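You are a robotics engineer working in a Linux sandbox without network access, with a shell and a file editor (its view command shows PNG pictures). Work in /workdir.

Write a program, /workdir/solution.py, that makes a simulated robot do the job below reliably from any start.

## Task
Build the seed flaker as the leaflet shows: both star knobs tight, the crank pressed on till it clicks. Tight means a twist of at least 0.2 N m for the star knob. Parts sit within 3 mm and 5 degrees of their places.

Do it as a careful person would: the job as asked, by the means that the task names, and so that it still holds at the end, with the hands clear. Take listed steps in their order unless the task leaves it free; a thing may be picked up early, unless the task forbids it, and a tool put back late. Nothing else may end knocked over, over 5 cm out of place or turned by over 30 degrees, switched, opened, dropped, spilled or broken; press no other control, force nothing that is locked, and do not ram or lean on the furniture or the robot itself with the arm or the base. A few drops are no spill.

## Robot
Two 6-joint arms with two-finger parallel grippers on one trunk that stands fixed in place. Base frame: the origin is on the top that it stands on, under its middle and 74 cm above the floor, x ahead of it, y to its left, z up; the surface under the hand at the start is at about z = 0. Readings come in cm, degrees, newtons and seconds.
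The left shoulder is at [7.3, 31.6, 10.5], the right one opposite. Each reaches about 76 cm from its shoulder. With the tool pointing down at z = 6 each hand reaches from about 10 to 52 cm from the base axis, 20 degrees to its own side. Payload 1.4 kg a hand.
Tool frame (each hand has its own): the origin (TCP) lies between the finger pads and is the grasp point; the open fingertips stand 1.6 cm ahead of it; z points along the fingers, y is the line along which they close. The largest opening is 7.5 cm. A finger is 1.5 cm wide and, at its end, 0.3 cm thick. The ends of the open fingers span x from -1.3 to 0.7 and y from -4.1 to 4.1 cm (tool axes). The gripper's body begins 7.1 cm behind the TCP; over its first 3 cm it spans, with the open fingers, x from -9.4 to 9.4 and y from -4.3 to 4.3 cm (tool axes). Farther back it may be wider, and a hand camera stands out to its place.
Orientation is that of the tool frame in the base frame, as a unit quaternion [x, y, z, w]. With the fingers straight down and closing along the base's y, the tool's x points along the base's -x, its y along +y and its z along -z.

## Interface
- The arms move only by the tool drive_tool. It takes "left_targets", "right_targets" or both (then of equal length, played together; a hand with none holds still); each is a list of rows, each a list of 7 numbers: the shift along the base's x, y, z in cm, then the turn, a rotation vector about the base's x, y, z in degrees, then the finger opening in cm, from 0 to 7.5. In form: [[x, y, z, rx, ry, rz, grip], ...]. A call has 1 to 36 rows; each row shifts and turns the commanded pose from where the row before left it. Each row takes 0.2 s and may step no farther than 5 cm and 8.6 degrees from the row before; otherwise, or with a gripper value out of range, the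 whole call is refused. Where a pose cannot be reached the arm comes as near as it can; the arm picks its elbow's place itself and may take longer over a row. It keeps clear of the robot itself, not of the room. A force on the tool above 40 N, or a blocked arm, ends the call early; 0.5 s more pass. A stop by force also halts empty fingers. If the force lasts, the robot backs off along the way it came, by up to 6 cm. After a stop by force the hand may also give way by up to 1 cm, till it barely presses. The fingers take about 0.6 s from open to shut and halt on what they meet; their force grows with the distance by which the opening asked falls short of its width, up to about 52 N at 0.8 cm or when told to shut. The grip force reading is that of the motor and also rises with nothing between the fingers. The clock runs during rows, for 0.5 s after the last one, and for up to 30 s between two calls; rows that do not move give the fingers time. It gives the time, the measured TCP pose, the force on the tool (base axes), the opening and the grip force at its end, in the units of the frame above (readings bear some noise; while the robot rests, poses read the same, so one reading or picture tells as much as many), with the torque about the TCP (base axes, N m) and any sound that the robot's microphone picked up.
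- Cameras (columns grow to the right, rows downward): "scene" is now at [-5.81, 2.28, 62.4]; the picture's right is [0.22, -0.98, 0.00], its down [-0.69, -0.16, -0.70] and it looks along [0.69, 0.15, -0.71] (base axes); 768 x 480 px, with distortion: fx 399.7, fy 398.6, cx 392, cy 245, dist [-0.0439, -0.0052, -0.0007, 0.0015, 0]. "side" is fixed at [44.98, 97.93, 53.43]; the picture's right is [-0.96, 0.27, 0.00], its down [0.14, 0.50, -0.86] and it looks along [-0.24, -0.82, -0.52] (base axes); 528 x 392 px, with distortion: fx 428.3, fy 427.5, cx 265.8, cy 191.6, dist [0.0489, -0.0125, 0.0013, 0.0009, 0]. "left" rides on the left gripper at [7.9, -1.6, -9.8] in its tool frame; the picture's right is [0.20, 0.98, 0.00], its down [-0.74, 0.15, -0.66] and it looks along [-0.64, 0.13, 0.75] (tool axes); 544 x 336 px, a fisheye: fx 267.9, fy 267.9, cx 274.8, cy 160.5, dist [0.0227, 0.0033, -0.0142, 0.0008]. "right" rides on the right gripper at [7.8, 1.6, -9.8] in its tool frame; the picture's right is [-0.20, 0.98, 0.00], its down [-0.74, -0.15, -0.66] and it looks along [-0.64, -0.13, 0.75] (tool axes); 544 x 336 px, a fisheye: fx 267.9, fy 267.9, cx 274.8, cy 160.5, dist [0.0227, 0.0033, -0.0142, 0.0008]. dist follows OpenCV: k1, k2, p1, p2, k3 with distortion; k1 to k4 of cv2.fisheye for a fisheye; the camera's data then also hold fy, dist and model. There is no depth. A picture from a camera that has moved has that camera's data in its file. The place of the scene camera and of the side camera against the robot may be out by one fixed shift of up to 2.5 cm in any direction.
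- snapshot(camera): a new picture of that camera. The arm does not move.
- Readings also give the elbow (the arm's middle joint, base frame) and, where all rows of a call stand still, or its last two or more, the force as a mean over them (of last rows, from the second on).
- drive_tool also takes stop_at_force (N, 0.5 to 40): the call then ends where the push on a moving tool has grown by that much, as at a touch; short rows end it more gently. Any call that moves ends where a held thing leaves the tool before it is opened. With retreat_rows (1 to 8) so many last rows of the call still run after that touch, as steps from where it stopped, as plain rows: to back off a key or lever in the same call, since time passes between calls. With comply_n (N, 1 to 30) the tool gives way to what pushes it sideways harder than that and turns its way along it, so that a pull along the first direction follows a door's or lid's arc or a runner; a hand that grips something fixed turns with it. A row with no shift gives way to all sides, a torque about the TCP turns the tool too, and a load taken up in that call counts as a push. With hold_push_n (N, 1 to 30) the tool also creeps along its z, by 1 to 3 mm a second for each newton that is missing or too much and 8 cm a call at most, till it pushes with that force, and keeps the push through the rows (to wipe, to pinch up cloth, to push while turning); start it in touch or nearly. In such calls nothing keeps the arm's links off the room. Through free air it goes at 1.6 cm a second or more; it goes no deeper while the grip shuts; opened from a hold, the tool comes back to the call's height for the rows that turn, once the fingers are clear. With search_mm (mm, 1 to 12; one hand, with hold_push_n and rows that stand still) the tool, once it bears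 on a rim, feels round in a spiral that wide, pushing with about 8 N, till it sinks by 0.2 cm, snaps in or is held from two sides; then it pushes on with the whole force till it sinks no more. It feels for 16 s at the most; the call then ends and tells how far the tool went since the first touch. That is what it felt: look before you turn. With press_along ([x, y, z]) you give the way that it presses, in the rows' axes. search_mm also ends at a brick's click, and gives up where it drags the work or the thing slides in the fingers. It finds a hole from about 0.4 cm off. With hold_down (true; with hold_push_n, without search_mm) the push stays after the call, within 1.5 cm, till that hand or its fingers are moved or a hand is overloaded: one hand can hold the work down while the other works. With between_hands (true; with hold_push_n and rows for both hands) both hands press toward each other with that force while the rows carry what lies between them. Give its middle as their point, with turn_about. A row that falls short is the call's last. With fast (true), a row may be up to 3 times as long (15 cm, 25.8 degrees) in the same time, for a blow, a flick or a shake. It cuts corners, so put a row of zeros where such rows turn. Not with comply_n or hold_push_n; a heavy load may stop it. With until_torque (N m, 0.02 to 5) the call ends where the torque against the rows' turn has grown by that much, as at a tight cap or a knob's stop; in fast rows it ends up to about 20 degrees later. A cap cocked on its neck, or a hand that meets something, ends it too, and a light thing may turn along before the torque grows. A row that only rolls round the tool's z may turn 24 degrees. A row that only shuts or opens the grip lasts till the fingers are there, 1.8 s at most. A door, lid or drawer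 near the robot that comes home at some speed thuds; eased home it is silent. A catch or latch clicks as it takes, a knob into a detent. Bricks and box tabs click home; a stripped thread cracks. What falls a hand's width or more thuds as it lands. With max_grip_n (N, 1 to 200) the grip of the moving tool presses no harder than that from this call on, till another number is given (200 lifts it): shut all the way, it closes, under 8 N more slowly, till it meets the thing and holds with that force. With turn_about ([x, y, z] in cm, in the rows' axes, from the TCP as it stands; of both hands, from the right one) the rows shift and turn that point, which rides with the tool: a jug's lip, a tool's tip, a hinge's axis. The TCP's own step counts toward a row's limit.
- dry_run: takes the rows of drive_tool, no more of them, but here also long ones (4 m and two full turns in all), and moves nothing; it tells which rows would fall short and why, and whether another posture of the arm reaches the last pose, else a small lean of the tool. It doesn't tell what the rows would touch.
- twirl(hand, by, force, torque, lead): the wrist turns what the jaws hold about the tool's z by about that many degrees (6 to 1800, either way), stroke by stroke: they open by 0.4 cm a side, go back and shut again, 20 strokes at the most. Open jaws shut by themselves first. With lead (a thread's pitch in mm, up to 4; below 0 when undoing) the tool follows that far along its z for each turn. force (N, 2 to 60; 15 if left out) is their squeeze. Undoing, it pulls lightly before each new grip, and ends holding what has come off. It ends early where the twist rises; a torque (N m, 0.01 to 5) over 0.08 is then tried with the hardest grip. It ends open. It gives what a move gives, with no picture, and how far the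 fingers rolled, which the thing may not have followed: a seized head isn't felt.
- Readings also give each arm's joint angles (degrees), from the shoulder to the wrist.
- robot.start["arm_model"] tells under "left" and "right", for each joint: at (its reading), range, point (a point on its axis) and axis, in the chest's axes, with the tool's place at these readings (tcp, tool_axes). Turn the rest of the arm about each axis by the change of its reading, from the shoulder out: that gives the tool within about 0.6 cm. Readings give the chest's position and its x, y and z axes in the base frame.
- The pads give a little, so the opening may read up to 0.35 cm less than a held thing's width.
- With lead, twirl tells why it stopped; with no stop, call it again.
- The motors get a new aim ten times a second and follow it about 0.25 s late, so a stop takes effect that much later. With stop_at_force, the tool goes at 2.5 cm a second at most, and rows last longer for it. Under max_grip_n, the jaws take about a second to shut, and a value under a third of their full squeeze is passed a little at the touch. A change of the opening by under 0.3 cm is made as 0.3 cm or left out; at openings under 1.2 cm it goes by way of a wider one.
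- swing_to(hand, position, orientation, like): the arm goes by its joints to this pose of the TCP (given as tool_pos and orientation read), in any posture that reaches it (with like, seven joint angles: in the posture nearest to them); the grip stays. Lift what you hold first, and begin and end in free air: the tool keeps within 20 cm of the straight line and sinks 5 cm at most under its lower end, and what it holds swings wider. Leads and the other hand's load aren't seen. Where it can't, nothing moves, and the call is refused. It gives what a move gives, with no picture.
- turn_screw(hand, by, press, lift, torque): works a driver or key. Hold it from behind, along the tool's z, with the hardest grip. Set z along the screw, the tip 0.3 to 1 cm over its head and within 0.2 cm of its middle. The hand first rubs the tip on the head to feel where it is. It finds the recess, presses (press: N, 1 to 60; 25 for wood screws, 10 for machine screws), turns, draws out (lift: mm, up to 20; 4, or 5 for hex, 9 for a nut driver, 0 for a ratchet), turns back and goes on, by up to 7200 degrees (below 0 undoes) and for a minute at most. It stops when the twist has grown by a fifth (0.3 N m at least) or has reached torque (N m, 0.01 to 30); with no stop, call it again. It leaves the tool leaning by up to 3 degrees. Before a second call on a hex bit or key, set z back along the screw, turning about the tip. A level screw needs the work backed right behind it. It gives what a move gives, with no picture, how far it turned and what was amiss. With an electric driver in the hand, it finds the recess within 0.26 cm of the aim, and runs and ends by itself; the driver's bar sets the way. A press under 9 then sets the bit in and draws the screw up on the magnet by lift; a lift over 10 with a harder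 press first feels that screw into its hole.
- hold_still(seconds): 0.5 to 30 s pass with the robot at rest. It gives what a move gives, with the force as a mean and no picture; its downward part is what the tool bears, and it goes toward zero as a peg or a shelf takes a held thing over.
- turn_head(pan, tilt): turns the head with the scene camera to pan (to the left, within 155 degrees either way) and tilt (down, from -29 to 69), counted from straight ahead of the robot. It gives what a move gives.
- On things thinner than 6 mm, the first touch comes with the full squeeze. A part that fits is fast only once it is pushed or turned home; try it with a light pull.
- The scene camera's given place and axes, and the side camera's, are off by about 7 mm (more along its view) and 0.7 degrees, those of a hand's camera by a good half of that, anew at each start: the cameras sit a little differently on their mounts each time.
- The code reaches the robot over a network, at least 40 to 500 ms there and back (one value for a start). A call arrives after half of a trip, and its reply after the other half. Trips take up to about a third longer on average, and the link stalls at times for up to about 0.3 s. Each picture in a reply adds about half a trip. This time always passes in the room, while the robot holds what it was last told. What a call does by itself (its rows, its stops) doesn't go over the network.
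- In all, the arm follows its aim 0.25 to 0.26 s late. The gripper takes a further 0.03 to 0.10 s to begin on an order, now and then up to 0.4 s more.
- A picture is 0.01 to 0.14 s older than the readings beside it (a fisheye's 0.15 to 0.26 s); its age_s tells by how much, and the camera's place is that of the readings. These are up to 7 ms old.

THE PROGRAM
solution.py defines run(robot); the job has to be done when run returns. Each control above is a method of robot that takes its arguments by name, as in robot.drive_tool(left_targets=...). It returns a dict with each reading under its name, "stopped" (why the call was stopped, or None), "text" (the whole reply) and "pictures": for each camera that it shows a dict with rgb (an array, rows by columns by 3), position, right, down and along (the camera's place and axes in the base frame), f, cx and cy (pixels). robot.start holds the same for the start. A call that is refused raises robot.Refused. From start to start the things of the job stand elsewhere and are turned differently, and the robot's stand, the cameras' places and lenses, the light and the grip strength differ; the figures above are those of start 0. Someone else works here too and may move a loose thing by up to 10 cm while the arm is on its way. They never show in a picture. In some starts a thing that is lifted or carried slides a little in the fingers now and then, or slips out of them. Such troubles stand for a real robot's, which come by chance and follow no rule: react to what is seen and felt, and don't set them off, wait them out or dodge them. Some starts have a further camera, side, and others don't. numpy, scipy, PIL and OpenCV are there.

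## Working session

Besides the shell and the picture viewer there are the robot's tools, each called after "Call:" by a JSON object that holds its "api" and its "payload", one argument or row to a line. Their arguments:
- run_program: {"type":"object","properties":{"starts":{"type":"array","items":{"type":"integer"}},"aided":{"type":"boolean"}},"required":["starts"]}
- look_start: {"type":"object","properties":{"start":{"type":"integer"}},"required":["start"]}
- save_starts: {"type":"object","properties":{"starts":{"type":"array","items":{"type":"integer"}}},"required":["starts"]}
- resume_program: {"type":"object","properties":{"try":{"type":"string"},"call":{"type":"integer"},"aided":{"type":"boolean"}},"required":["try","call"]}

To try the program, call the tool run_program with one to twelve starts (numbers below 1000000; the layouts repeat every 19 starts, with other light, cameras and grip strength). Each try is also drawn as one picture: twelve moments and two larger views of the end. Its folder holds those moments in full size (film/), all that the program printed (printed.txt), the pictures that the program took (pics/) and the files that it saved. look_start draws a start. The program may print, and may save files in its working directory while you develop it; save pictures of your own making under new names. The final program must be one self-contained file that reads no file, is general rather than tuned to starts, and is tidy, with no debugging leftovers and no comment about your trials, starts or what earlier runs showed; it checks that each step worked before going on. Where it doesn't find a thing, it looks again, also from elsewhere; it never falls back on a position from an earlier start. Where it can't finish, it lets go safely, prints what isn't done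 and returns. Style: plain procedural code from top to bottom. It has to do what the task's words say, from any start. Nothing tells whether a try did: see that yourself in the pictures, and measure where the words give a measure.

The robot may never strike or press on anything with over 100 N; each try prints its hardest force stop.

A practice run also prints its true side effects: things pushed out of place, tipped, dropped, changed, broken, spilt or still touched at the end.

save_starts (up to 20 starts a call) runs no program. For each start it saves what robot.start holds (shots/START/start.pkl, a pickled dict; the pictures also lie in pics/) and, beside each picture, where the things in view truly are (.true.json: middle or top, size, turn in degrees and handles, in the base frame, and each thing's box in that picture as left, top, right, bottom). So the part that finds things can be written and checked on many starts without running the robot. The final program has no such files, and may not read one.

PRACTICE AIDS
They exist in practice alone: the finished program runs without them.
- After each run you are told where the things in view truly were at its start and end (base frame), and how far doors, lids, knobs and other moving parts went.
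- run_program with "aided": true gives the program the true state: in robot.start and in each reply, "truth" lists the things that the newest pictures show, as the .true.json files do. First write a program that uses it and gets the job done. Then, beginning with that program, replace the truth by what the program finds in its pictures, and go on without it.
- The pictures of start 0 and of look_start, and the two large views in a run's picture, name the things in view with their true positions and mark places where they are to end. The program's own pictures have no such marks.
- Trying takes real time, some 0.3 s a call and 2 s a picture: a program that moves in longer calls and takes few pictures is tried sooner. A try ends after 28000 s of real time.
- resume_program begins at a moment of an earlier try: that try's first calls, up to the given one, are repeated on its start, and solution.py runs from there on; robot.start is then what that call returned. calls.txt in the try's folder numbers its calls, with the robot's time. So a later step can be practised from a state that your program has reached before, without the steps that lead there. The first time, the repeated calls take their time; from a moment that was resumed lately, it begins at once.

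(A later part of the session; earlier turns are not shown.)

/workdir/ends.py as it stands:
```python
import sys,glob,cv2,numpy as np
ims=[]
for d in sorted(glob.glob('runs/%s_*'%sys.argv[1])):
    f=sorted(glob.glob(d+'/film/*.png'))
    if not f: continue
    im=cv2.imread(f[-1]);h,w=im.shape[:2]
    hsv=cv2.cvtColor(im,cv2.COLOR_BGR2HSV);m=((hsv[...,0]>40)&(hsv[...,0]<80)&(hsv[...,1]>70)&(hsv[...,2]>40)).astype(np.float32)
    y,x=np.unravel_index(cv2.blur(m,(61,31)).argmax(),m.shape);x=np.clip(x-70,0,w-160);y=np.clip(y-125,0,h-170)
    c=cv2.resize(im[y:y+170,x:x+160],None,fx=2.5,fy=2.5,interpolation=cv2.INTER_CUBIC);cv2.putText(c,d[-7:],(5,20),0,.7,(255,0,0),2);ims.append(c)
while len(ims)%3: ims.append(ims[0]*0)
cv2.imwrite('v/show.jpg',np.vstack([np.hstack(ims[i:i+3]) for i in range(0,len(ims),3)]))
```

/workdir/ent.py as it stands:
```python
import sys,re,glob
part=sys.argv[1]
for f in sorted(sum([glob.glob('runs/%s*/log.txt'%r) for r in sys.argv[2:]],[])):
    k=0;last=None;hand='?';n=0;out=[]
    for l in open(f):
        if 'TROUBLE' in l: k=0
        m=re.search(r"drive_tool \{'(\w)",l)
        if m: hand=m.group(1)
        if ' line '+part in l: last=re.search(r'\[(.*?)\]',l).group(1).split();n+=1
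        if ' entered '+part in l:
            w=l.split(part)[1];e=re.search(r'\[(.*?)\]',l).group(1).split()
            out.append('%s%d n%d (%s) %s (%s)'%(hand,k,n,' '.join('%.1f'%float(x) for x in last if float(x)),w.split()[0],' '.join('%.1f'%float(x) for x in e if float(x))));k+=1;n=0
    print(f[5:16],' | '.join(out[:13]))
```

```bash
cd /workdir && ./tr 045; python3 ends.py 045; for p in knob crank hopper drawer; do echo $p; python3 ent.py $p 045; done; grep -c drift runs/045_start*/log.txt
```

```text
== 54: 
== 55: 
== 56: 
== 57: 162 the block 1 isn't where it was; [hopper  88 calls to 772] 
== 58: 648  on its way: right hand out of reach, approached as far as the arm can; [drawer  92 calls to 673] 
== 59: [knob 2 160 calls to 612] 
knob
045_start54 l0 n2 (-0.1 0.3) 1 (0.1 0.8) | l1 n3 (-0.3 -0.1) 2 (-0.1 -0.3)
045_start55 l0 n2 (0.0 0.0) 1 (-0.2 0.1) | l1 n4 (0.3 0.2) 2 (1.2 0.6)
045_start56 l0 n2 (-0.1 -0.3) 1 (-0.3 0.2) | l1 n3 (-0.0 -0.2) 2 (-0.2 0.4)
045_start57 l0 n5 (-0.3 0.3) 1 (-0.5 1.2) | l1 n8 (0.5 0.5) 2 (0.9 0.5)
045_start58 l0 n3 (0.4 -0.1) 1 (0.5 1.4) | l1 n2 (0.1 0.3) 2 (0.4 1.8)
045_start59 l0 n2 (0.2 -0.3) 1 (-0.2 1.0) | l1 n4 (-0.2 0.1) 2 (1.1 0.9)
crank
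045_start54 l0 n2 (0.3 0.2) 0.53 (0.3 0.5)
045_start55 l0 n1 (0.1 -0.1) 0.14 (-0.4 -0.2) | l1 n2 (0.3 0.1) 0.61 (0.7 0.1)
045_start56 l0 n2 (0.4 -0.3) 0.52 (-0.8 0.2)
045_start57 l0 n3 (0.2) 0.59 (0.0 -0.3)
045_start58 l0 n9 (0.0 1.1) 0.54 (-0.2 0.3)
045_start59 l0 n2 (-0.3 -0.2) 0.64 (-0.1 0.9)
hopper
045_start54 l0 n1 (-0.1 0.0) 0.67 (0.3 -0.2)
045_start55 l0 n3 (-0.5 0.3) 0.64 (0.4 -0.1)
045_start56 l0 n2 (0.2 0.1) -0.05 (0.7 0.8) | l1 n2 (-0.3 -0.1) 0.62 (-0.1 -0.1)
045_start57 l0 n2 (0.3 -0.2) 0.22 (0.6 -0.1) | l1 n3 (-0.1 -0.1) -0.00 (0.1 -0.2) | l2 n2 (0.2 0.2) 0.06 (1.1 0.0) | l3 n4 (0.4 -0.3) 0.05 (0.7 -0.3) | l4 n5 (0.0 -0.1) 0.75 (0.3 -0.6)
045_start58 l0 n3 (-0.3 -0.5) 0.03 (1.2 0.5) | l1 n1 (-0.0 0.4) 0.73 (-0.1 0.2)
045_start59 l0 n2 (-0.1 -0.2) 0.74 (0.2 -0.2)
drawer
045_start54 l0 n3 (-0.2 0.6) 0.79 (0.4 -1.2)
045_start55 l0 n1 (-0.3) 0.53 (-0.8 -0.4)
045_start56 l0 n7 (0.1 -0.9) -0.00 (1.7 -2.5) | l1 n2 (-0.2 -0.1) 0.73 (1.2 0.5)
045_start57 r0 n2 (-0.4 -0.6) 0.04 (1.8 -0.5) | r1 n6 (-0.4 0.1) 0.59 (-0.2 -1.7)
045_start58 l0 n1 (-4.6 -4.9) -1.76 (-4.5 -4.7) | l1 n2 (-0.3 0.0) 0.01 (0.1) | l2 n2 (-0.4 -0.5) -0.11 (-0.1 -1.6) | l3 n2 (-0.1 -0.2) -0.10 (-2.0 -1.2) | l0 n2 (0.1 0.1) 0.80 (-0.8 0.1)
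045_start59 r0 n3 (-0.4 0.4) -0.13 (0.4 -1.2) | r1 n1 (-0.0 0.2) 0.66 (-0.8 1.1)
runs/045_start54/log.txt:1
runs/045_start55/log.txt:1
runs/045_start56/log.txt:3
runs/045_start57/log.txt:3
runs/045_start58/log.txt:6
runs/045_start59/log.txt:3
```

View /workdir/v/show.jpg

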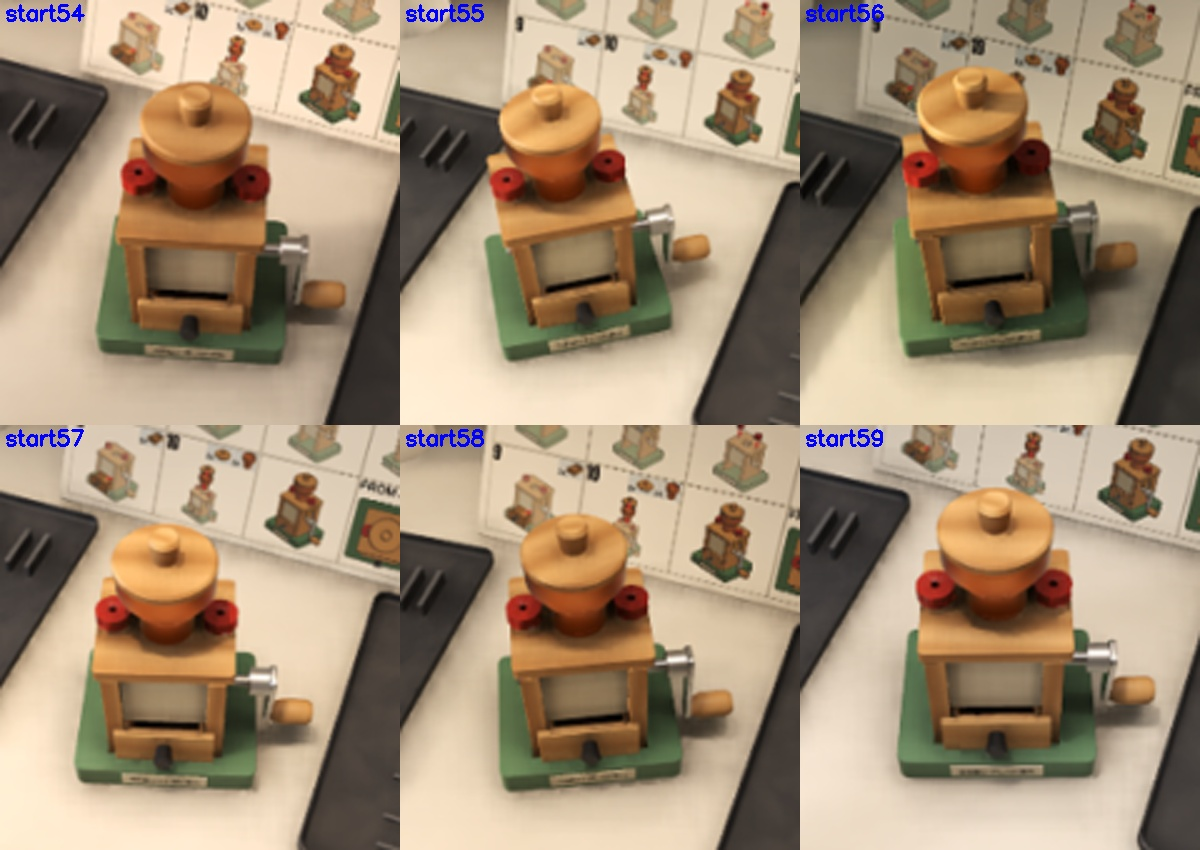

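```bash
cd /workdir && W=200 ./lg 045_start58 580 675 | head -150
```

```text
580 hold_still {'seconds': 3} t=1415 
581 pic left
581 CHECK crank
581 TIME wall 2398 robot 2214 cpu 137
582 l36} t=1426 ([30.93, 60.9, 22.52], [-2.9, -2.4, -1.4], 1.12) 
583 l19} t=1430 ([-10.37, 70.56, 18.34], [1.8, -4.1, -2.9], 1.12) 
583 arrived 0.5
584 r17} t=1434 ([40.59, -3.14, 7.4], [-0.5, 0.2, 2.2], 4.45) 
584 arrived 0.6
584 drift [-0.04 -1.11 1.44 -1.34 0.11 0.14]
585 pic right |drawer q0.77 c0.88 s13 a51 
585 saw {'drawer': True}
585 over drawer [-0.15 0.05 -0.23 0.74 -0.5 -0.24]
586 r8} t=1436 ([40.64, -3.37, 4.45], [-3.4, -1.8, -0.5], 2.94) 
587 r1} t=1438 ([40.64, -3.38, 4.4], [-3.4, -1.8, -0.1], 0.93) 
587 at drawer [ 0.21 -0.05 0.08 0.05 0.11 0.33] 0.93
588 r5} t=1439 ([40.69, -3.63, 7.17], [0.0, 0.4, -2.3], 0.93) 
589 r36} t=1447 ([15.47, 7.44, 5.57], [-0.3, 0.8, 1.5], 0.93) 
590 r1} t=1448 ([15.48, 7.44, 5.56], [-0.5, 0.0, 0.2], 0.93) 
590 arrived 0.3
591 pic right |drawer q0.77 c0.88 s1 a51 
591 saw {'drawer': True}
592 r9} t=1450 ([15.69, 7.47, 4.98], [-1.3, 1.0, 1.8], 0.93) 
592 drift [-0.23 -0.65 0.96 -0.77 -0.46 0.07]
593 r6} t=1452 ([15.58, 7.45, 4.14], [0.0, 0.5, 4.0], 0.93) 
593 set down drawer [ 0.01 0.07 -0.01 0.05 -0.09 0.39]
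594 r1} t=1453 ([15.58, 7.52, 4.04], [0.0, 0.2, 2.1], 2.62) 
595 r5} t=1455 ([15.47, 7.19, 6.68], [-0.4, 0.2, -2.2], 2.62) 
596 r22} t=1460 ([28.31, -35.8, 20.33], [2.1, 1.6, 1.4], 2.62) 
596 arrived 0.3
597 l36} t=1468 ([41.77, 15.01, 24.03], [2.9, -0.6, 2.0], 4.54) 
598 l22} t=1474 ([13.61, 3.84, 6.85], [-0.6, -0.3, 0.8], 4.54) 
598 arrived 0.4
599 pic left |drawer q0.74 c0.90 s6 a52 
599 saw {'drawer': True}
599 over drawer [ 0.03 -0.18 0.02 0.14 0.18 -0.61]
600 l8} t=1476 ([13.71, 3.59, 4.72], [-0.5, -1.2, 5.5], 3.04) 
601 l1} t=1477 ([13.76, 3.46, 4.65], [-0.7, -0.1, 4.5], 0.9) 
601 at drawer [ 0.09 -0.01 -0.34 -0.04 0.11 -0.22] 0.9
602 l5} t=1478 ([14.06, 3.54, 7.92], [-1.0, 0.3, -2.4], 0.9) 
603 l31} t=1486 ([19.6, 14.06, 8.42], [0.8, -2.0, 0.5], 0.9) 
603 arrived 0.2
604 l9} t=1488 ([21.73, 15.0, 8.4], [-0.4, 1.3, -1.0], 0.9) 
605 pic left |drawer q0.76 c0.90 s1 a50 |foot q0.63 c0.95 s11 a14 |top q0.82 c0.90 s2 a9 |side 1 q0.69 c0.96 s6 a10 |side 2 q0.17 c0.87 s0 a6 BAD
605 saw {'drawer': True, 'foot': True, 'top': True, 'side 1': True, 'side 2': False}
606 r23} t=1495 ([37.9, 2.44, 14.02], [-2.0, -1.2, -0.3], 7.49) 
606 arrived 0.3
607 pic right |foot q0.62 c0.69 s4 a19 |foot wide q0.62 c0.69 s1 a16 |side 2 q0.74 c0.84 s0 a12 |top q0.73 c0.96 s0 a7 |side 1 q0.84 c0.79 s1 a5 |drawer q0.62 c0.97 s3 a18 |drawer wide q0.85 c0.96 s3 
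607 saw {'foot': True, 'side 2': True, 'top': True, 'side 1': True, 'drawer': True}
608 l9} t=1499 ([21.07, 15.0, 6.94], [-4.9, -0.6, -1.0], 0.9) 
609 pic left |drawer q0.72 c0.93 s0 a49 |foot q0.65 c0.82 s10 a17 |foot wide q0.58 c0.84 s3 a18 |side 1 q0.54 c0.97 s1 a5 BAD |side 2 q0.26 c0.92 s1 a5 BAD
609 saw {'drawer': True, 'foot': True, 'top': None, 'side 1': False, 'side 2': False}
610 pic right |foot q0.64 c0.84 s0 a18 |foot wide q0.64 c0.83 s0 a15 |side 2 q0.72 c0.84 s0 a12 |top q0.73 c0.96 s0 a8 |side 1 q0.85 c0.87 s0 a5 |drawer q0.79 c0.95 s5 a19 
610 saw {'foot': True, 'side 2': True, 'top': True, 'side 1': True, 'drawer': True}
610 line drawer 1.76 [-4.62 0. -4.92] [5.33 3.72 5.85] [1. 1. 1. 1. 1. 1.]
611 l6} t=1502 ([21.12, 15.01, 6.95], [-6.3, 1.0, -0.5], 0.9) 
611 entered drawer -1.76 [-4.5 0. -4.65]
612 pic right |foot q0.64 c0.79 s0 a18 |foot wide q0.67 c0.84 s0 a15 |side 2 q0.76 c0.84 s0 a12 |top q0.74 c0.96 s0 a8 |side 1 q0.89 c0.87 s0 a5 |drawer q0.84 c0.92 s1 a19 
612 saw {'foot': True, 'side 2': True, 'top': True, 'side 1': True, 'drawer': True}
613 l3} t=1503 ([19.96, 14.22, 7.07], [1.6, -1.9, -0.7], 0.9) 
614 l11} t=1506 ([19.75, 14.19, 8.31], [0.1, 0.2, -1.1], 0.9) 
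614 arrived 0.3
615 l9} t=1509 ([21.64, 15.06, 8.18], [-2.3, 0.7, -1.7], 0.9) 
616 r13} t=1513 ([40.93, 4.91, 17.31], [4.0, 1.8, 0.8], 7.49) 
616 arrived 0.5
617 pic right |foot q0.86 c0.71 s4 a11 |side 2 q0.69 c0.76 s3 a17 |side 2 wide q0.74 c0.76 s2 a18 |top q0.77 c0.96 s1 a13 |side 1 q0.84 c0.60 s0 a6 |drawer q0.87 c0.90 s2 a30 
617 saw {'foot': True, 'side 2': True, 'top': True, 'side 1': True, 'drawer': True}
618 l9} t=1516 ([22.11, 15.29, 6.95], [-2.0, 1.0, -0.8], 0.9) 
619 pic left |drawer q0.75 c0.89 s1 a49 |foot q0.65 c0.95 s3 a17 |foot wide q0.63 c0.95 s1 a17 |side 1 q0.50 c0.97 s1 a8 BAD |side 2 q0.30 c0.87 s0 a5 BAD
619 saw {'drawer': True, 'foot': True, 'top': None, 'side 1': False, 'side 2': False}
620 pic right |foot q0.87 c0.92 s0 a10 |side 2 q0.72 c0.78 s1 a23 |side 2 wide q0.75 c0.74 s1 a22 |top q0.78 c0.96 s1 a14 |side 1 q0.89 c0.60 s0 a6 |drawer q0.84 c0.82 s1 a28 
620 saw {'foot': True, 'side 2': True, 'top': True, 'side 1': True, 'drawer': True}
620 line drawer 0.37 [-1.21 0. -0.07] [1.21 1.29 0.05] [1. 1. 1. 1. 1. 1.]
621 l9} t=1519 ([22.07, 15.18, 6.99], [-1.9, 1.3, -1.0], 0.9) 
621 line drawer 0.47 [-0.34 0. 0.01] [0.34 0.5 0.13] [ True True True True True True]
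622 l6} t=1520 ([22.59, 15.44, 7.16], [-4.8, -1.0, -1.1], 0.9) 
622 entered drawer 0.01 [0.12 0. 0. ]
623 pic right |foot q0.88 c0.92 s0 a9 |side 2 q0.74 c0.74 s1 a23 |top q0.76 c0.96 s0 a14 |side 1 q0.86 c0.60 s0 a4 |drawer q0.83 c0.92 s1 a25 
623 saw {'foot': True, 'side 2': True, 'top': True, 'side 1': True, 'drawer': True}
624 l3} t=1522 ([21.5, 14.73, 7.4], [2.0, -2.0, -0.3], 0.9) 
625 l5} t=1524 ([19.59, 14.03, 8.34], [-0.1, 0.9, -2.5], 0.9) 
625 arrived 0.2
626 l9} t=1526 ([21.68, 14.91, 8.32], [-1.6, -0.2, -0.9], 0.9) 
627 r8} t=1529 ([29.64, -0.15, 14.66], [2.6, 2.2, 1.0], 7.49) 
627 arrived 0.5
628 pic right |foot q0.66 c0.70 s0 a19 |foot wide q0.67 c0.70 s1 a16 |side 2 q0.73 c0.84 s2 a19 |drawer q0.78 c0.94 s5 a30 |side 1 q0.82 c0.74 s1 a9 |top q0.55 c0.97 s0 a10 
628 saw {'foot': True, 'side 2': True, 'drawer': True, 'side 1': True, 'top': True}
629 l9} t=1532 ([22.22, 15.02, 6.99], [-2.4, 1.8, -1.5], 0.9) 
630 pic left |drawer q0.75 c0.91 s3 a49 |foot q0.70 c0.94 s1 a17 |foot wide q0.70 c0.95 s1 a17 |side 1 q0.63 c0.97 s0 a7 |side 2 q0.29 c0.87 s0 a5 BAD
630 saw {'drawer': True, 'foot': True, 'top': None, 'side 1': True, 'side 2': False}
631 pic right |foot q0.63 c0.88 s0 a18 |foot wide q0.63 c0.88 s0 a16 |side 2 q0.72 c0.84 s0 a19 |drawer q0.78 c0.94 s1 a32 |side 1 q0.90 c0.87 s0 a9 |top q0.63 c0.97 s0 a9 
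631 saw {'foot': True, 'side 2': True, 'drawer': True, 'side 1': True, 'top': True}
631 line drawer 0.42 [-0.34 0. 0.99] [1.27 0.74 0.52] [1. 1. 1. 1. 1. 1.]
632 l9} t=1535 ([22.22, 15.1, 6.93], [-1.4, 1.5, -0.4], 0.9) 
632 line drawer 0.45 [-0.36 0. -0.48] [0.5 0.23 0.26] [ True True True True True True]
633 l6} t=1537 ([22.57, 15.39, 7.01], [-4.8, -0.7, -0.5], 0.9) 
633 entered drawer -0.11 [-0.11 0. -1.57]
634 pic right |foot q0.62 c0.89 s0 a17 |foot wide q0.64 c0.90 s0 a14 |side 2 q0.76 c0.84 s0 a19 |drawer q0.77 c0.91 s1 a34 |side 1 q0.92 c0.87 s0 a9 |top q0.64 c0.97 s0 a9 
634 saw {'foot': True, 'side 2': True, 'drawer': True, 'side 1': True, 'top': True}
635 l3} t=1538 ([21.31, 14.92, 7.12], [1.1, -0.8, -1.1], 0.9) 
636 l5} t=1540 ([19.6, 14.12, 8.33], [1.7, -0.1, -1.3], 0.9) 
636 arrived 0.2
637 l9} t=1542 ([21.59, 14.88, 8.32], [-1.2, 0.2, -1.6], 0.9) 
638 pic right |foot q0.68 c0.70 s0 a20 |foot wide q0.69 c0.70 s0 a20 |side 2 q0.77 c0.84 s0 a19 |drawer q0.78 c0.94 s2 a31 |side 1 q0.75 c0.75 s1 a9 |top q0.64 c0.97 s0 a10 
638 saw {'foot': True, 'side 2': True, 'drawer': True, 'side 1': True, 'top': True}
639 l9} t=1546 ([22.15, 15.21, 6.98], [-2.0, 1.6, -0.1], 0.9) 
640 pic left |drawer q0.74 c0.89 s3 a49 |foot q0.68 c0.95 s1 a17 |foot wide q0.68 c0.95 s1 a17 |side 1 q0.55 c0.97 s1 a8 BAD |side 2 q0.24 c0.87 s0 a5 BAD
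640 saw {'drawer': True, 'foot': True, 'top': None, 'side 1': False, 'side 2': False}
641 pic right |foot q0.64 c0.79 s0 a18 |foot wide q0.63 c0.79 s0 a18 |side 2 q0.74 c0.84 s0 a19 |drawer q0.79 c0.96 s3 a31 |side 1 q0.88 c0.87 s0 a9 |top q0.68 c0.97 s0 a10 
641 saw {'foot': True, 'side 2': True, 'drawer': True, 'side 1': True, 'top': True}
641 line drawer 0.39 [-1.21 0. 0.34] [1.21 0.97 0.39] [1. 1. 1. 1. 1. 1.]
642 l9} t=1549 ([22.23, 15.16, 7.01], [-1.6, 0.2, -0.1], 0.9) 
642 line drawer 0.42 [-0.12 0. -0.19] [0.29 0.22 0.08] [ True True True True True True]
643 l6} t=1551 ([22.63, 15.38, 7.05], [-5.1, -2.0, -0.9], 0.9) 
643 entered drawer -0.10 [-1.96 0. -1.23]
644 pic right |foot q0.64 c0.88 s0 a18 |foot wide q0.63 c0.88 s0 a17 |side 2 q0.70 c0.84 s0 a19 |side 2 wide q0.70 c0.84 s1 a19 |drawer q0.76 c0.94 s1 a33 |side 1 q0.88 c0.82 s0 a9 |top q0.64 c0.97 s0
644 saw {'foot': True, 'side 2': True, 'drawer': True, 'side 1': True, 'top': True}
645 l3} t=1552 ([21.51, 14.91, 7.06], [1.7, -1.0, -0.7], 0.9) 
646 l5} t=1554 ([19.67, 14.13, 8.29], [1.1, -0.3, -2.2], 0.9) 
646 arrived 0.3
647 l9} t=1556 ([21.66, 14.99, 8.21], [-2.6, 1.5, -2.9], 0.9) 
648 r8} t=1560 ([32.91, 0.93, 15.5], [-2.1, -1.5, -1.7], 7.49) {'right hand out of reach, approached as far as the arm can': 'row 6 (row 6: the arm would meet the other arm; short by 0.6 cm and 3.0 de
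648 TROUBLE an arm was stopped while on its way: right hand out of reach, approached as far as the arm can
648 CHECK t648
649 pic left |drawer q0.76 c0.91 s0 a49 
649 in hand drawer [ 0.25 0. -0.25 0.25 0.58 -0.1 ] 6
650 l6} t=1563 ([21.75, 15.08, 11.25], [-0.6, 0.0, -2.1], 0.9) 
651 r27} t=1569 ([28.42, -35.67, 20.37], [1.7, 0.3, 1.2], 7.49) 
651 arrived 0.5
652 l8} t=1571 ([19.74, 13.88, 8.46], [1.5, -2.0, 1.1], 0.9) 
652 arrived 0.3
653 l9} t=1574 ([21.51, 15.05, 8.19], [-1.4, 0.4, -1.5], 0.9) 
654 pic left |drawer q0.76 c0.90 s0 a49 |foot q0.73 c0.95 s2 a18 |top q0.79 c0.87 s0 a6 |side 1 q0.74 c0.96 s1 a10 |side 2 q0.19 c0.87 s0 a6 BAD
654 saw {'drawer': True, 'foot': True, 'top': True, 'side 1': True, 'side 2': False}
655 r27} t=1581 ([41.15, 4.41, 13.47], [-5.3, -2.0, -2.6], 7.49) 
655 arrived 0.3
656 pic right |foot q0.56 c0.62 s1 a20 |foot wide q0.58 c0.61 s0 a20 |side 2 q0.58 c0.84 s1 a10 |top q0.73 c0.87 s1 a4 |side 1 q0.78 c0.87 s0 a4 |drawer q0.81 c0.97 s7 a27 
656 saw {'foot': True, 'side 2': True, 'top': True, 'side 1': True, 'drawer': True}
657 l9} t=1585 ([22.29, 15.18, 6.98], [-2.4, 0.9, -1.5], 0.9) 
658 pic left |drawer q0.76 c0.92 s0 a49 |foot q0.67 c0.92 s1 a17 |foot wide q0.66 c0.92 s0 a17 |side 1 q0.68 c0.97 s0 a7 |side 2 q0.35 c0.87 s0 a5 BAD
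658 saw {'drawer': True, 'foot': True, 'top': None, 'side 1': True, 'side 2': False}
659 pic right |foot q0.55 c0.85 s0 a18 BAD |foot wide q0.57 c0.82 s0 a18 |side 2 q0.62 c0.84 s0 a11 |top q0.81 c0.87 s0 a4 |side 1 q0.79 c0.87 s0 a4 |drawer q0.82 c0.87 s3 a25 
659 saw {'foot': False, 'side 2': True, 'top': True, 'side 1': True, 'drawer': True}
659 line drawer 0.31 [ 0.17 0. -0.8 ] [0.87 0.63 0.27] [1. 1. 1. 1. 1. 1.]
660 l9} t=1588 ([22.24, 15.16, 7.05], [-1.3, 1.0, -1.0], 0.9) 
660 line drawer 0.41 [0.08 0. 0.13] [0.14 0.23 0.35] [ True True True True True True]
661 l6} t=1589 ([23.3, 15.82, 7.04], [-1.9, 1.4, -1.9], 0.9) 
661 entered drawer 0.80 [-0.79 0. 0.06]
662 l13} t=1592 ([27.36, 17.86, 7.01], [-2.4, 1.5, -2.1], 0.9) 
```

```bash
cd /workdir && W=160 ./lg 045_start59 450 612 | head -150
```

```text
450 l6} t=1057 ([29.37, 21.84, 18.58], [-1.9, 1.2, -1.9], 3.58) 
451 pic left |top q0.90 c0.97 s5 a40 |foot q0.88 c0.60 s0 a3 |knob 1 q0.84 c0.96 s3 a31 
451 saw {'top': True, 'foot': True, 'side 1': None, 'side 2': None, 'knob 1': True}
452 pic right
452 saw {'foot': None, 'side 2': None, 'side 1': None, 'top': None, 'knob 1': None}
452 seated knob 1 [Y, None] [ 0.04 0.03 -0.06 -0.02 0.05 -0. ] [ 0.1 0.01 -0.03 -0.02 0.05 -0. ]
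452 CHECK knob 1
452 TIME wall 1746 robot 1600 cpu 113
453 r22} t=1063 ([25.88, -23.86, 4.52], [-0.1, 1.1, 1.4], 6.1) 
453 arrived 0.2
454 pic right |knob 2 q0.91 c0.96 s2 a31 
454 saw {'knob 2': True}
454 over knob 2 [ 0.08 0.15 -0.02 -0.09 0.25 0.25]
455 r8} t=1066 ([25.77, -24.03, 2.12], [-0.4, 0.2, 1.6], 4.6) 
456 r1} t=1067 ([25.8, -24.09, 2.11], [-0.1, 0.4, 1.4], 2.56) 
456 at knob 2 [ 0. -0.06 -0.04 0.16 0.09 0.13] 2.56
457 r5} t=1068 ([25.56, -24.18, 5.21], [0.3, 0.1, -2.8], 2.56) 
458 r29} t=1075 ([19.25, -1.15, 3.43], [-1.4, 0.8, 1.1], 2.56) 
458 arrived 0.2
459 pic right |knob 2 q0.91 c0.74 s2 a23 
459 saw {'knob 2': True}
460 r9} t=1078 ([19.2, -1.27, 2.64], [-0.1, 0.5, 0.2], 2.56) 
461 r6} t=1079 ([19.14, -1.36, 1.92], [-0.3, 1.0, 6.3], 2.56) 
461 set down knob 2 [-0.04 0.06 0.1 0.02 0.03 -0.2 ]
462 r1} t=1081 ([19.11, -1.34, 1.96], [-0.3, 0.3, 0.5], 4.16) 
463 r5} t=1082 ([19.0, -1.51, 4.92], [1.1, 0.2, -1.9], 4.16) 
464 r19} t=1087 ([26.18, -38.34, 19.49], [0.8, 1.1, -1.3], 4.16) 
464 arrived 0.3
465 l29} t=1094 ([18.46, -1.63, 4.47], [-0.7, 0.6, 1.4], 6.08) 
465 arrived 0.3
466 pic left |knob 2 q0.90 c0.96 s2 a31 
466 saw {'knob 2': True}
466 over knob 2 [ 0.11 0.17 -0.07 -0.28 -0.27 -0.9 ]
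467 l9} t=1096 ([18.44, -1.82, 4.57], [-1.2, 0.4, 0.8], 6.08) 
468 pic left |knob 2 q0.88 c0.96 s1 a31 
468 saw {'knob 2': True}
468 over knob 2 [-0.06 0.05 -0.13 -0.06 -0.32 -0.05]
469 l8} t=1099 ([18.32, -1.72, 2.24], [-0.9, -1.2, 1.2], 4.58) 
470 l1} t=1100 ([18.28, -1.71, 2.12], [-0.3, -0.6, 2.9], 2.56) 
470 at knob 2 [ 0.04 0.04 -0.23 0.23 -0.39 -0.2 ] 2.56
471 l5} t=1101 ([18.25, -1.56, 5.04], [-0.5, -0.9, -1.6], 2.56) 
472 l24} t=1107 ([31.93, 14.02, 17.65], [-0.3, -0.2, 0.6], 2.56) 
472 arrived 0.2
473 pic left |top q0.85 c0.92 s1 a33 |side 2 q0.38 c0.60 s4 a8 BAD |knob 2 q0.90 c0.79 s1 a24 
473 saw {'top': True, 'foot': None, 'side 2': False, 'side 1': None, 'knob 2': True}
474 pic right
474 saw {'foot': None, 'side 2': None, 'side 1': None, 'top': None, 'knob 2': None}
475 l9} t=1114 ([31.78, 14.02, 16.71], [-0.7, 0.0, 1.1], 2.56) 
476 pic left |top q0.82 c0.92 s2 a36 |side 2 q0.44 c0.87 s3 a8 BAD |knob 2 q0.87 c0.79 s0 a24 
476 saw {'top': True, 'foot': None, 'side 2': False, 'side 1': None, 'knob 2': True}
477 pic right
477 saw {'foot': None, 'side 2': None, 'side 1': None, 'top': None, 'knob 2': None}
477 line knob 2 0.45 [ 1.24 -0.39 0. ] [1.24 0.49 0.8 ] [1. 1. 1. 1. 1. 1.]
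478 l9} t=1117 ([31.84, 14.12, 16.55], [0.3, -0.5, 0.6], 2.56) 
478 line knob 2 0.32 [0.01 0.53 0. ] [0.53 0.26 0.3 ] [ True True True True True True]
479 l9} t=1120 ([31.85, 14.04, 16.36], [-0.5, -1.4, 0.7], 2.56) 
479 line knob 2 0.13 [0.57 0.19 0. ] [0.57 0.42 0.18] [ True False False False True True]
480 l9} t=1122 ([31.79, 14.14, 16.53], [0.0, 0.4, 0.2], 2.56) 
480 line knob 2 0.29 [-0.25 0.06 0. ] [0.25 0.08 0.19] [False True True True False False]
481 l6} t=1124 ([31.98, 14.0, 15.93], [-1.8, 0.8, 3.6], 2.56) 
481 entered knob 2 0.30 [1.13 0.89 0. ]
482 l18, 'until_torque': 0.35} t=1129 ([31.85, 14.82, 15.96], [-2.9, 0.2, 0.1], 2.56) 
483 l4} t=1130 ([31.87, 14.89, 16.05], [-3.4, -0.4, -4.7], 2.56) 
483 pull 0.1183707317942173
484 l2} t=1131 ([31.9, 14.84, 16.02], [1.6, -2.7, 1.8], 2.56) 
485 l1} t=1132 ([31.98, 14.8, 15.94], [1.8, -1.3, 1.3], 3.56) 
486 l18} t=1137 ([31.97, 14.09, 15.96], [1.4, -1.2, 1.7], 3.56) 
487 pic left |top q0.84 c0.91 s6 a33 |side 2 q0.69 c0.77 s2 a8 |knob 2 q0.83 c0.82 s3 a33 
487 saw {'top': True, 'foot': None, 'side 2': True, 'side 1': None, 'knob 2': True}
488 l1} t=1138 ([31.96, 14.08, 15.96], [-0.5, -1.4, 0.8], 2.56) 
489 l18, 'until_torque': 0.25} t=1142 ([31.93, 14.76, 15.99], [-2.9, 0.4, -1.9], 2.56) 
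489 stroke 0 0.38 [0.02, -0.44, 0.03] None
490 l1} t=1143 ([31.92, 14.73, 15.99], [-1.4, 0.5, -1.3], 3.56) 
491 l18} t=1147 ([32.02, 14.08, 15.99], [1.5, -1.6, 0.7], 3.56) 
492 pic left |top q0.87 c0.92 s2 a31 |side 2 q0.88 c0.92 s1 a8 |knob 2 q0.82 c0.84 s1 a33 
492 saw {'top': True, 'foot': None, 'side 2': True, 'side 1': None, 'knob 2': True}
493 l1} t=1148 ([32.01, 14.08, 15.99], [1.2, -0.6, 1.1], 2.56) 
494 l18, 'until_torque': 0.25} t=1155 ([31.79, 14.59, 15.99], [-0.5, 0.4, 0.4], 2.56) stopped in row 16 (left hand): the torque grew by the amount asked; the co
494 stroke 1 0.39 [-0.04, -0.31, -0.05] stopped in row 16 (left hand): the torque grew by the amount asked; the commanded pose is now the measured one
495 l3} t=1156 ([31.8, 14.64, 15.97], [-0.3, -0.2, 1.1], 2.56) 
495 twist -102 -0.02
496 l3} t=1157 ([31.79, 14.68, 15.96], [0.2, -0.5, 0.0], 2.56) 
496 twist -106 0.01
497 l3} t=1158 ([31.77, 14.67, 15.96], [0.8, -0.6, 0.7], 2.56) 
497 twist -110 0.06
498 l3} t=1159 ([31.76, 14.72, 15.95], [-0.2, -1.1, 0.1], 2.56) 
498 twist -114 0.01
499 l1} t=1160 ([31.66, 14.76, 15.96], [0.8, 0.5, 0.9], 3.56) 
500 l19} t=1165 ([31.9, 14.11, 15.93], [1.8, -1.3, -0.7], 3.56) 
501 l1} t=1166 ([31.91, 14.14, 15.93], [1.1, -1.7, 1.1], 2.56) 
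502 l18, 'until_torque': 0.25} t=1170 ([31.77, 14.75, 15.9], [-0.8, 0.7, -2.5], 2.56) 
502 stroke 2 0.36 [0.11, -0.14, 0.08] None
503 l1} t=1171 ([31.78, 14.75, 15.9], [-1.9, 0.5, -1.0], 3.56) 
504 l18} t=1175 ([31.87, 14.13, 15.87], [2.1, -1.3, 0.1], 3.56) 
505 l1} t=1176 ([31.84, 14.17, 15.86], [-0.7, -0.3, -0.6], 2.56) 
506 l18, 'until_torque': 0.25} t=1180 ([31.79, 14.81, 15.87], [-2.4, 1.3, -4.4], 2.56) 
506 stroke 3 0.33 [0.05, -0.24, 0.08] None
507 l1} t=1181 ([31.75, 14.83, 15.87], [-1.3, 1.4, -1.8], 3.56) 
508 l18} t=1186 ([32.01, 14.11, 15.95], [1.5, -0.4, 1.0], 3.56) 
509 l1} t=1187 ([32.01, 14.13, 15.95], [1.3, -1.0, 0.9], 2.56) 
510 l18, 'until_torque': 0.25} t=1191 ([31.74, 14.73, 15.93], [-0.2, -0.6, -1.7], 2.56) 
510 stroke 4 0.30 [0.13, -0.12, 0.09] None
511 l1} t=1192 ([31.75, 14.7, 15.93], [-1.6, 0.4, -0.9], 3.56) 
512 l18} t=1196 ([31.86, 14.18, 16.04], [1.3, -1.7, 1.4], 3.56) 
513 pic left |top q0.90 c0.83 s3 a33 |side 2 q0.83 c0.77 s0 a8 |knob 2 q0.82 c0.78 s2 a33 
513 saw {'top': True, 'foot': None, 'side 2': True, 'side 1': None, 'knob 2': True}
514 l1} t=1197 ([31.87, 14.18, 16.04], [-0.5, -1.5, 0.4], 2.56) 
515 l18, 'until_torque': 0.25} t=1203 ([31.85, 14.73, 16.0], [-2.1, 1.1, 2.4], 2.56) 
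515 stroke 5 0.25 [-0.01, -0.23, 0.05] None
516 l1} t=1204 ([31.86, 14.73, 16.0], [-1.3, 0.6, 0.7], 3.56) 
517 l18} t=1208 ([31.99, 14.12, 15.74], [-1.7, 0.4, -1.2], 3.56) 
518 l1} t=1210 ([31.97, 14.13, 15.75], [-1.3, -0.3, -0.8], 2.56) 
519 l18, 'until_torque': 0.25} t=1214 ([31.83, 14.71, 15.73], [-1.3, 1.0, -3.1], 2.56) 
519 stroke 6 0.22 [0.02, -0.3, 0.03] None
520 l1} t=1215 ([31.82, 14.69, 15.74], [-0.7, 0.8, -1.3], 3.64) 
521 l18} t=1219 ([31.87, 14.24, 15.76], [0.8, 0.0, 0.4], 3.64) 
522 l1} t=1220 ([31.85, 14.2, 15.76], [-0.5, -1.5, 0.8], 2.54) 
523 l18, 'until_torque': 0.25} t=1224 ([31.82, 14.78, 15.79], [-1.9, 0.5, -3.3], 2.54) 
523 stroke 7 0.19 [0.03, -0.23, 0.07] None
524 l1} t=1225 ([31.82, 14.77, 15.8], [-1.6, 0.8, -0.8], 3.64) 
525 l18} t=1229 ([31.98, 14.01, 15.85], [2.8, -0.5, 0.7], 3.64) 
526 l1} t=1230 ([32.0, 14.06, 15.84], [1.0, -1.0, 1.8], 2.52) 
527 l18, 'until_torque': 0.25} t=1234 ([31.76, 14.69, 15.82], [-0.8, -0.4, 1.2], 2.52) 
527 stroke 8 0.16 [0.11, -0.03, 0.06] None
528 l1} t=1236 ([31.81, 14.64, 15.84], [1.9, -0.3, 0.3], 3.62) 
529 l18} t=1240 ([31.83, 14.18, 15.84], [-0.4, 0.4, 0.4], 3.62) 
530 l1} t=1241 ([31.84, 14.18, 15.84], [-0.4, -0.3, 0.3], 2.52) 
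531 l18, 'until_torque': 0.25} t=1245 ([31.85, 14.77, 15.84], [-0.5, 0.2, -1.6], 2.52) 
531 stroke 9 0.13 [0.03, -0.06, 0.05] None
532 l1} t=1246 ([31.86, 14.79, 15.84], [0.0, 0.5, -0.4], 3.62) 
533 l18} t=1250 ([31.93, 14.2, 15.85], [-1.4, 0.4, -0.3], 3.62) 
534 pic left |top q0.89 c0.92 s1 a32 |side 2 q0.68 c0.90 s0 a8 |knob 2 q0.81 c0.73 s3 a33 
534 saw {'top': True, 'foot': None, 'side 2': True, 'side 1': None, 'knob 2': True}
535 l1} t=1251 ([31.94, 14.19, 15.86], [-1.2, -1.2, -0.5], 2.52) 
536 l18, 'until_torque': 0.25} t=1258 ([31.82, 14.66, 15.81], [0.2, -0.5, 4.4], 2.5) 
536 stroke 10 0.08 [0.0, -0.19, 0.03] None
537 l1} t=1259 ([31.86, 14.64, 15.69], [-0.7, 0.7, -0.2], 3.6) 
538 l18} t=1263 ([31.8, 14.23, 15.33], [-0.2, 0.6, 1.2], 3.6) 
539 l1} t=1264 ([31.79, 14.18, 15.35], [-0.7, -1.4, 0.5], 2.52) 
540 l18, 'until_torque': 0.25} t=1268 ([31.94, 14.93, 15.39], [-3.8, 2.2, -6.8], 2.5) 
540 stroke 11 0.05 [0.05, -0.36, 0.16] None
541 l3} t=1269 ([31.96, 14.9, 15.4], [-2.0, 1.9, -4.2], 2.5) 
541 twist -113 0.08
542 l1} t=1270 ([32.03, 14.84, 15.65], [-1.2, -0.1, -0.7], 3.6) 
543 l19} t=1275 ([32.1, 14.09, 15.53], [1.7, -1.4, 1.2], 3.6) 
544 l1} t=1276 ([32.12, 14.1, 15.53], [1.3, -1.6, 0.5], 2.48) 
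544 stroke 12 0.02 [-0.02, 0.0, -0.03] True
545 l3} t=1277 ([32.06, 13.98, 15.55], [2.1, -1.6, 2.2], 2.48) 
545 twist -4 -0.03
```

```bash
cd /workdir && W=160 ./lg 045_start59 544 612 | head -120; cat src/86_knob.py
```

```text
544 l1} t=1276 ([32.12, 14.1, 15.53], [1.3, -1.6, 0.5], 2.48) 
544 stroke 12 0.02 [-0.02, 0.0, -0.03] True
545 l3} t=1277 ([32.06, 13.98, 15.55], [2.1, -1.6, 2.2], 2.48) 
545 twist -4 -0.03
546 l3} t=1278 ([32.03, 13.99, 15.55], [1.1, -0.9, 0.1], 2.48) 
546 twist -8 -0.01
547 l3} t=1279 ([31.97, 13.96, 15.56], [1.8, -1.3, 1.3], 2.48) 
547 twist -12 0.03
548 l3} t=1280 ([31.94, 13.97, 15.56], [2.1, -1.3, 0.9], 2.48) 
548 twist -16 0.03
549 l3} t=1282 ([31.92, 13.99, 15.56], [2.6, -2.8, 2.0], 2.48) 
549 twist -20 -0.01
550 l3} t=1283 ([31.89, 14.0, 15.54], [0.6, -1.3, 0.8], 2.48) 
550 twist -24 0.03
551 l3} t=1284 ([31.86, 14.05, 15.54], [2.5, -1.8, 2.4], 2.48) 
551 twist -28 0.02
552 l3} t=1285 ([31.85, 14.06, 15.54], [1.5, -1.2, 1.1], 2.48) 
552 twist -32 -0.01
553 l3} t=1286 ([31.83, 14.07, 15.53], [0.5, -0.5, 1.1], 2.48) 
553 twist -36 0.03
554 l3} t=1288 ([31.81, 14.1, 15.54], [0.7, -0.9, 1.6], 2.48) 
554 twist -40 0.02
555 l3} t=1289 ([31.79, 14.14, 15.54], [1.6, -2.0, 2.1], 2.48) 
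555 twist -44 0.02
556 l3} t=1290 ([31.77, 14.17, 15.54], [0.5, -1.6, 1.6], 2.48) 
556 twist -48 0.00
557 l3} t=1291 ([31.75, 14.2, 15.56], [0.6, -1.5, 0.2], 2.48) 
557 twist -52 0.03
558 l3} t=1292 ([31.74, 14.25, 15.56], [0.5, -1.3, 0.4], 2.48) 
558 twist -56 0.02
559 l3} t=1294 ([31.74, 14.3, 15.55], [0.5, -1.7, 0.3], 2.48) 
559 twist -60 0.03
560 l3} t=1295 ([31.73, 14.33, 15.55], [-0.1, -1.8, 0.7], 2.48) 
560 twist -64 0.03
561 l3} t=1296 ([31.73, 14.37, 15.55], [0.5, -1.6, 0.4], 2.48) 
561 twist -68 0.03
562 l3} t=1297 ([31.73, 14.39, 15.54], [-0.3, -0.3, 0.2], 2.48) 
562 twist -72 0.06
563 l3} t=1298 ([31.72, 14.42, 15.54], [-2.2, 0.2, -0.4], 2.48) 
563 twist -76 0.02
564 l3} t=1300 ([31.71, 14.44, 15.55], [0.0, -1.4, 0.3], 2.48) 
564 twist -80 0.03
565 l3} t=1301 ([31.71, 14.46, 15.55], [1.0, -1.2, 1.4], 2.48) 
565 twist -84 -0.01
566 l3} t=1302 ([31.71, 14.5, 15.56], [-1.9, 0.2, 0.2], 2.48) 
566 twist -88 -0.01
567 l3} t=1303 ([31.71, 14.53, 15.56], [-0.8, -1.1, -0.3], 2.48) 
567 twist -92 0.03
568 l3} t=1304 ([31.74, 14.59, 15.54], [-1.5, 0.1, 0.8], 2.48) 
568 twist -96 0.03
569 l3} t=1306 ([31.74, 14.61, 15.54], [-0.1, -0.9, 0.3], 2.48) 
569 twist -100 0.00
570 l3} t=1307 ([31.78, 14.68, 15.56], [0.3, -1.0, -0.6], 2.48) 
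570 twist -104 0.06
571 l3} t=1308 ([31.78, 14.68, 15.55], [-0.8, -0.5, -0.6], 2.48) 
571 twist -108 0.03
572 l3} t=1309 ([31.79, 14.73, 15.54], [-3.1, 0.9, 0.1], 2.48) 
572 twist -112 -0.01
573 l3} t=1310 ([31.77, 14.7, 15.54], [-0.9, 0.2, 0.3], 2.48) 
573 twist -116 0.05
574 l1} t=1312 ([31.79, 14.73, 15.55], [-0.9, 0.4, -1.2], 3.58) 
575 l19} t=1316 ([32.04, 14.11, 15.65], [2.5, -2.0, 1.3], 3.58) 
576 l1} t=1317 ([32.03, 14.09, 15.65], [-0.2, -1.2, -0.3], 2.54) 
577 l18, 'until_torque': 0.25} t=1321 ([31.79, 14.69, 15.65], [-2.3, 1.0, -2.0], 2.52) 
577 stroke 13 0.00 [0.01, -0.33, 0.04] None
578 l1} t=1322 ([31.82, 14.68, 15.67], [-1.8, 0.1, -1.7], 3.62) 
579 l18} t=1326 ([32.1, 14.19, 15.7], [1.7, -1.2, 0.9], 3.62) 
580 l1} t=1327 ([32.08, 14.14, 15.7], [1.3, -1.1, 1.6], 2.56) 
581 l18, 'until_torque': 0.25} t=1332 ([31.76, 14.66, 15.67], [0.8, -0.8, 0.2], 2.56) 
581 stroke 14 0.00 [0.1, -0.2, 0.09] None
582 l1} t=1333 ([31.78, 14.63, 15.68], [0.8, -0.8, -0.2], 3.64) 
583 l18} t=1337 ([31.98, 14.19, 15.59], [-0.7, -0.4, -0.3], 3.64) 
584 pic left |top q0.88 c0.90 s1 a33 |side 2 q0.70 c0.72 s1 a8 |knob 2 q0.84 c0.75 s1 a33 
584 saw {'top': True, 'foot': None, 'side 2': True, 'side 1': None, 'knob 2': True}
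585 l1} t=1339 ([31.97, 14.18, 15.59], [-1.8, -0.4, 1.1], 2.56) 
586 l18, 'until_torque': 0.25} t=1343 ([31.85, 14.77, 15.61], [-2.6, 0.3, -0.3], 2.56) 
586 stroke 15 0.00 [-0.02, -0.37, 0.04] None
587 l1} t=1344 ([31.88, 14.75, 15.65], [-1.6, 0.4, -1.7], 3.56) 
588 l18} t=1348 ([31.91, 14.22, 15.33], [-1.5, 0.8, 0.0], 3.56) 
589 l1} t=1349 ([31.9, 14.16, 15.34], [-1.5, 0.6, 0.0], 2.56) 
590 l18, 'until_torque': 0.25} t=1353 ([31.97, 14.82, 15.38], [-3.0, -0.2, -1.5], 2.56) 
590 stroke 16 0.00 [0.02, -0.5, 0.13] None
591 l1} t=1354 ([31.96, 14.73, 15.39], [-1.1, 0.7, -1.8], 3.56) 
592 l18} t=1358 ([31.82, 14.3, 15.31], [0.9, 0.1, 2.6], 3.56) 
593 l1} t=1359 ([31.8, 14.18, 15.33], [-1.0, -1.4, 0.8], 2.56) 
594 l18, 'until_torque': 0.25} t=1364 ([32.03, 14.93, 15.41], [-3.0, 1.8, -3.5], 2.56) 
594 stroke 17 0.00 [0.08, -0.47, 0.04] None
595 l1} t=1365 ([31.98, 14.79, 15.4], [-1.8, 0.4, -0.8], 3.56) 
596 l18} t=1369 ([32.67, 13.96, 15.35], [-0.5, -0.1, 0.6], 3.56) 
597 l1} t=1370 ([32.56, 14.02, 15.34], [0.7, 0.1, 0.0], 2.56) 
598 l18, 'until_torque': 0.25} t=1374 ([31.49, 14.2, 15.39], [-1.8, -1.2, -0.4], 2.48) 
598 stroke 18 0.00 [0.01, -0.29, 0.18] None
599 l3} t=1376 ([31.47, 14.22, 15.39], [-3.2, 0.5, -2.3], 2.48) 
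599 twist -111 0.08
600 l1} t=1377 ([31.58, 14.37, 15.45], [-2.8, 0.0, -1.4], 3.58) 
601 l18} t=1381 ([32.02, 14.05, 15.35], [1.0, -0.6, 0.6], 3.58) 
602 l1} t=1382 ([32.02, 14.12, 15.37], [1.1, -0.4, 1.8], 2.54) 
602 stroke 19 0.00 [-0.2, -0.04, -0.04] True
603 l3} t=1383 ([31.9, 13.95, 15.37], [-0.2, -2.0, 1.0], 2.54) 
603 twist -4 0.27
604 l3} t=1384 ([31.91, 13.98, 15.37], [2.0, -2.5, 1.2], 2.52) 
604 twist -5 0.34
605 l3} t=1386 ([31.91, 14.0, 15.37], [0.5, -0.7, 0.6], 2.52) 
605 twist -7 0.35
606 l3} t=1387 ([31.88, 13.95, 15.37], [1.7, -2.2, 2.7], 2.52) 
606 twist -8 0.32
607 l3} t=1388 ([31.88, 13.96, 15.37], [0.1, -1.4, 1.3], 2.52) 
607 twist -10 0.35
608 l3} t=1389 ([31.86, 13.96, 15.37], [1.9, -0.8, 1.2], 2.52) 
608 twist -11 0.35
609 l1} t=1390 ([31.88, 14.01, 15.36], [2.5, 0.0, 0.6], 3.62) 
610 l6} t=1392 ([31.76, 14.06, 18.71], [-2.0, 2.2, -2.6], 3.62) 
611 pic left |top q0.93 c0.95 s12 a27 |side 2 q0.61 c0.80 s0 a5 |knob 2 q0.85 c0.93 s2 a30 
611 saw {'top': True, 'foot': None, 'side 1': None, 'side 2': True, 'knob 2': True}
612 pic right
612 saw {'foot': None, 'side 2': None, 'side 1': None, 'top': None, 'knob 2': None}
612 seated knob 2 [Y, None] [ 0.02 -0.01 -0.05 0.01 0.04 0. ] [ 0.02 -0.06 -0. 0.01 0.04 0. ]
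612 CHECK knob 2
612 TIME wall 2368 robot 2212 cpu 123
def swivel(hand, axis, hold, start, end, **options):
    """Turns the tool about the z of axis, from one angle to another; hold is the tool's pose at zero."""
    path = [motors_for(hand, axis @ at(yaw=angle) @ hold)
            for angle in np.linspace(start, end, int(abs(end - start) / 7) + 2)]
    if min(joint_margin(hand, q) for q in path) < -3:
        raise Trouble(f"the {hand} arm can't turn that far")
    return play(hand, path + path[-1:], **options)


def holds_fast(hand, pull):
    """Whether the held part stays behind when the tool is told to draw back by so much."""
    arm = WORLD.arms[hand]
    q, before = arm.q, pose(hand)[:3, 3]
    must(shift(hand, pull, 0.3), "trying a part")
    share = (pose(hand)[:3, 3] - before) @ pull / (pull @ pull)
    log("pull", share)
    if share < 0.45:
        must(play(hand, [q, q]), "trying a part")
    return share < 0.45


def start_thread(hand, name, seat):
    """Sets the held knob on its stud and turns it under a light push until the thread has caught."""
    caught = False
    for _ in range(7):
        if not caught:
            enter(hand, name, seat)
            axis, hold = seat_pose(name, seat) @ at(z=0.25), inv(relative(name, hand))
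        cocked = swivel(hand, axis, hold, 0, -STROKE, until_torque=0.35)
        if cocked:
            must(swivel(hand, axis, hold, yaw_of(inv(axis) @ pose(hand) @ inv(hold)), 10), "turning back")
        caught = holds_fast(hand, 0.8 * UP)
        if caught and not cocked:
            return release(hand, "foot")
    raise Trouble(f"the {name} doesn't go on its stud")


def screw_on(hand, name, seat):
    """Runs the knob down its stud, stroke by stroke, and tightens it to well over the twist asked for.

    Where the fingers slip before that, the aim is lowered bit by bit, but never to less than was asked.
    """
    arm, hold = WORLD.arms[hand], WORLD.arms[hand].grasp.T
    height, idle, aim, snug = 0.58, [0.05], TIGHT, False
    if arm.grip:
        arm.grip, height = 3.6, 0.3
        move_to(hand, at(z=3.5) @ seat_pose(name, seat) @ hold)
        glance(hand, site_parts(name))
        must(go_straight(hand, at(z=height) @ seat_pose(name, seat) @ hold), f"reaching for the {name}")
    for stroke in range(36):
        set_grip(hand, 3.6)
        axis = seat_pose(name, seat)
        must(swivel(hand, axis @ at(z=height), hold, yaw_of(inv(axis) @ pose(hand) @ inv(hold)), 0), "turning back")
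        correct_aim(arm, (arm.q - arm.planned) * 0.3)
        if stroke < 2 or stroke % 5 == 0:
            set_node(name, "foot", seat @ at(z=height), (0.1, 0.1, 0.12, 1, 1, 0))
            if not glance(hand, site_parts(name))[name]:
                loosen(name, *slip_of(name))
                if not glance(other(hand), site_parts(name))[name] and not glance(hand, [name])[name]:
                    lose(name, "has left its stud")
            axis = seat_pose(name, seat)
            height = max(0, (inv(axis) @ pose(name))[2, 3])
        if abs(set_grip(hand, 0) - 2.55) > 0.35:
            raise Trouble(f"the fingers didn't close well on the {name}")
        snug = snug or swivel(hand, axis @ at(z=height - 0.05), hold, 0, -STROKE, until_torque=0.25)
        height = max(0, height - THREAD * STROKE / 360)
        idle += [] if snug else [WORLD.reply[hand + "_wrist_torque"][2]]
        twists = [0 if snug else idle[-1] - np.median(idle)]
        log("stroke", stroke, "%.2f" % height, WORLD.reply[hand + "_wrist_torque"], snug)
        angle = yaw_of(inv(axis) @ pose(hand) @ inv(hold))
        while (snug or twists[-1] > 0.1) and angle > -STROKE - 2 and arm.width > 2:
            step = 1.5 if twists[-1] > 0.12 else 4
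            must(swivel(hand, axis @ at(z=height), hold, angle, angle - step), f"tightening the {name}")
            angle -= step
            twists.append(WORLD.reply[hand + "_wrist_torque"][2] - np.median(idle))
            log("twist", "%.0f %.2f" % (angle, twists[-1]))
            aim = max(aim - 0.001 * (twists[-1] > 0.18), 0.23)
            if min(twists[-2:]) > aim:
                print(f"The {name} is tight at {min(twists[-2:]):.2f} N m.")
                set_grip(hand, 3.6)
                must(shift(hand, 3.2 * UP, 0.7), f"leaving the {name}")
                return check_seat(hand, name, seat)
        snug = max(twists[-3:]) > 0.1 or arm.width <= 2
    raise Trouble(f"the {name} doesn't get tight")
```

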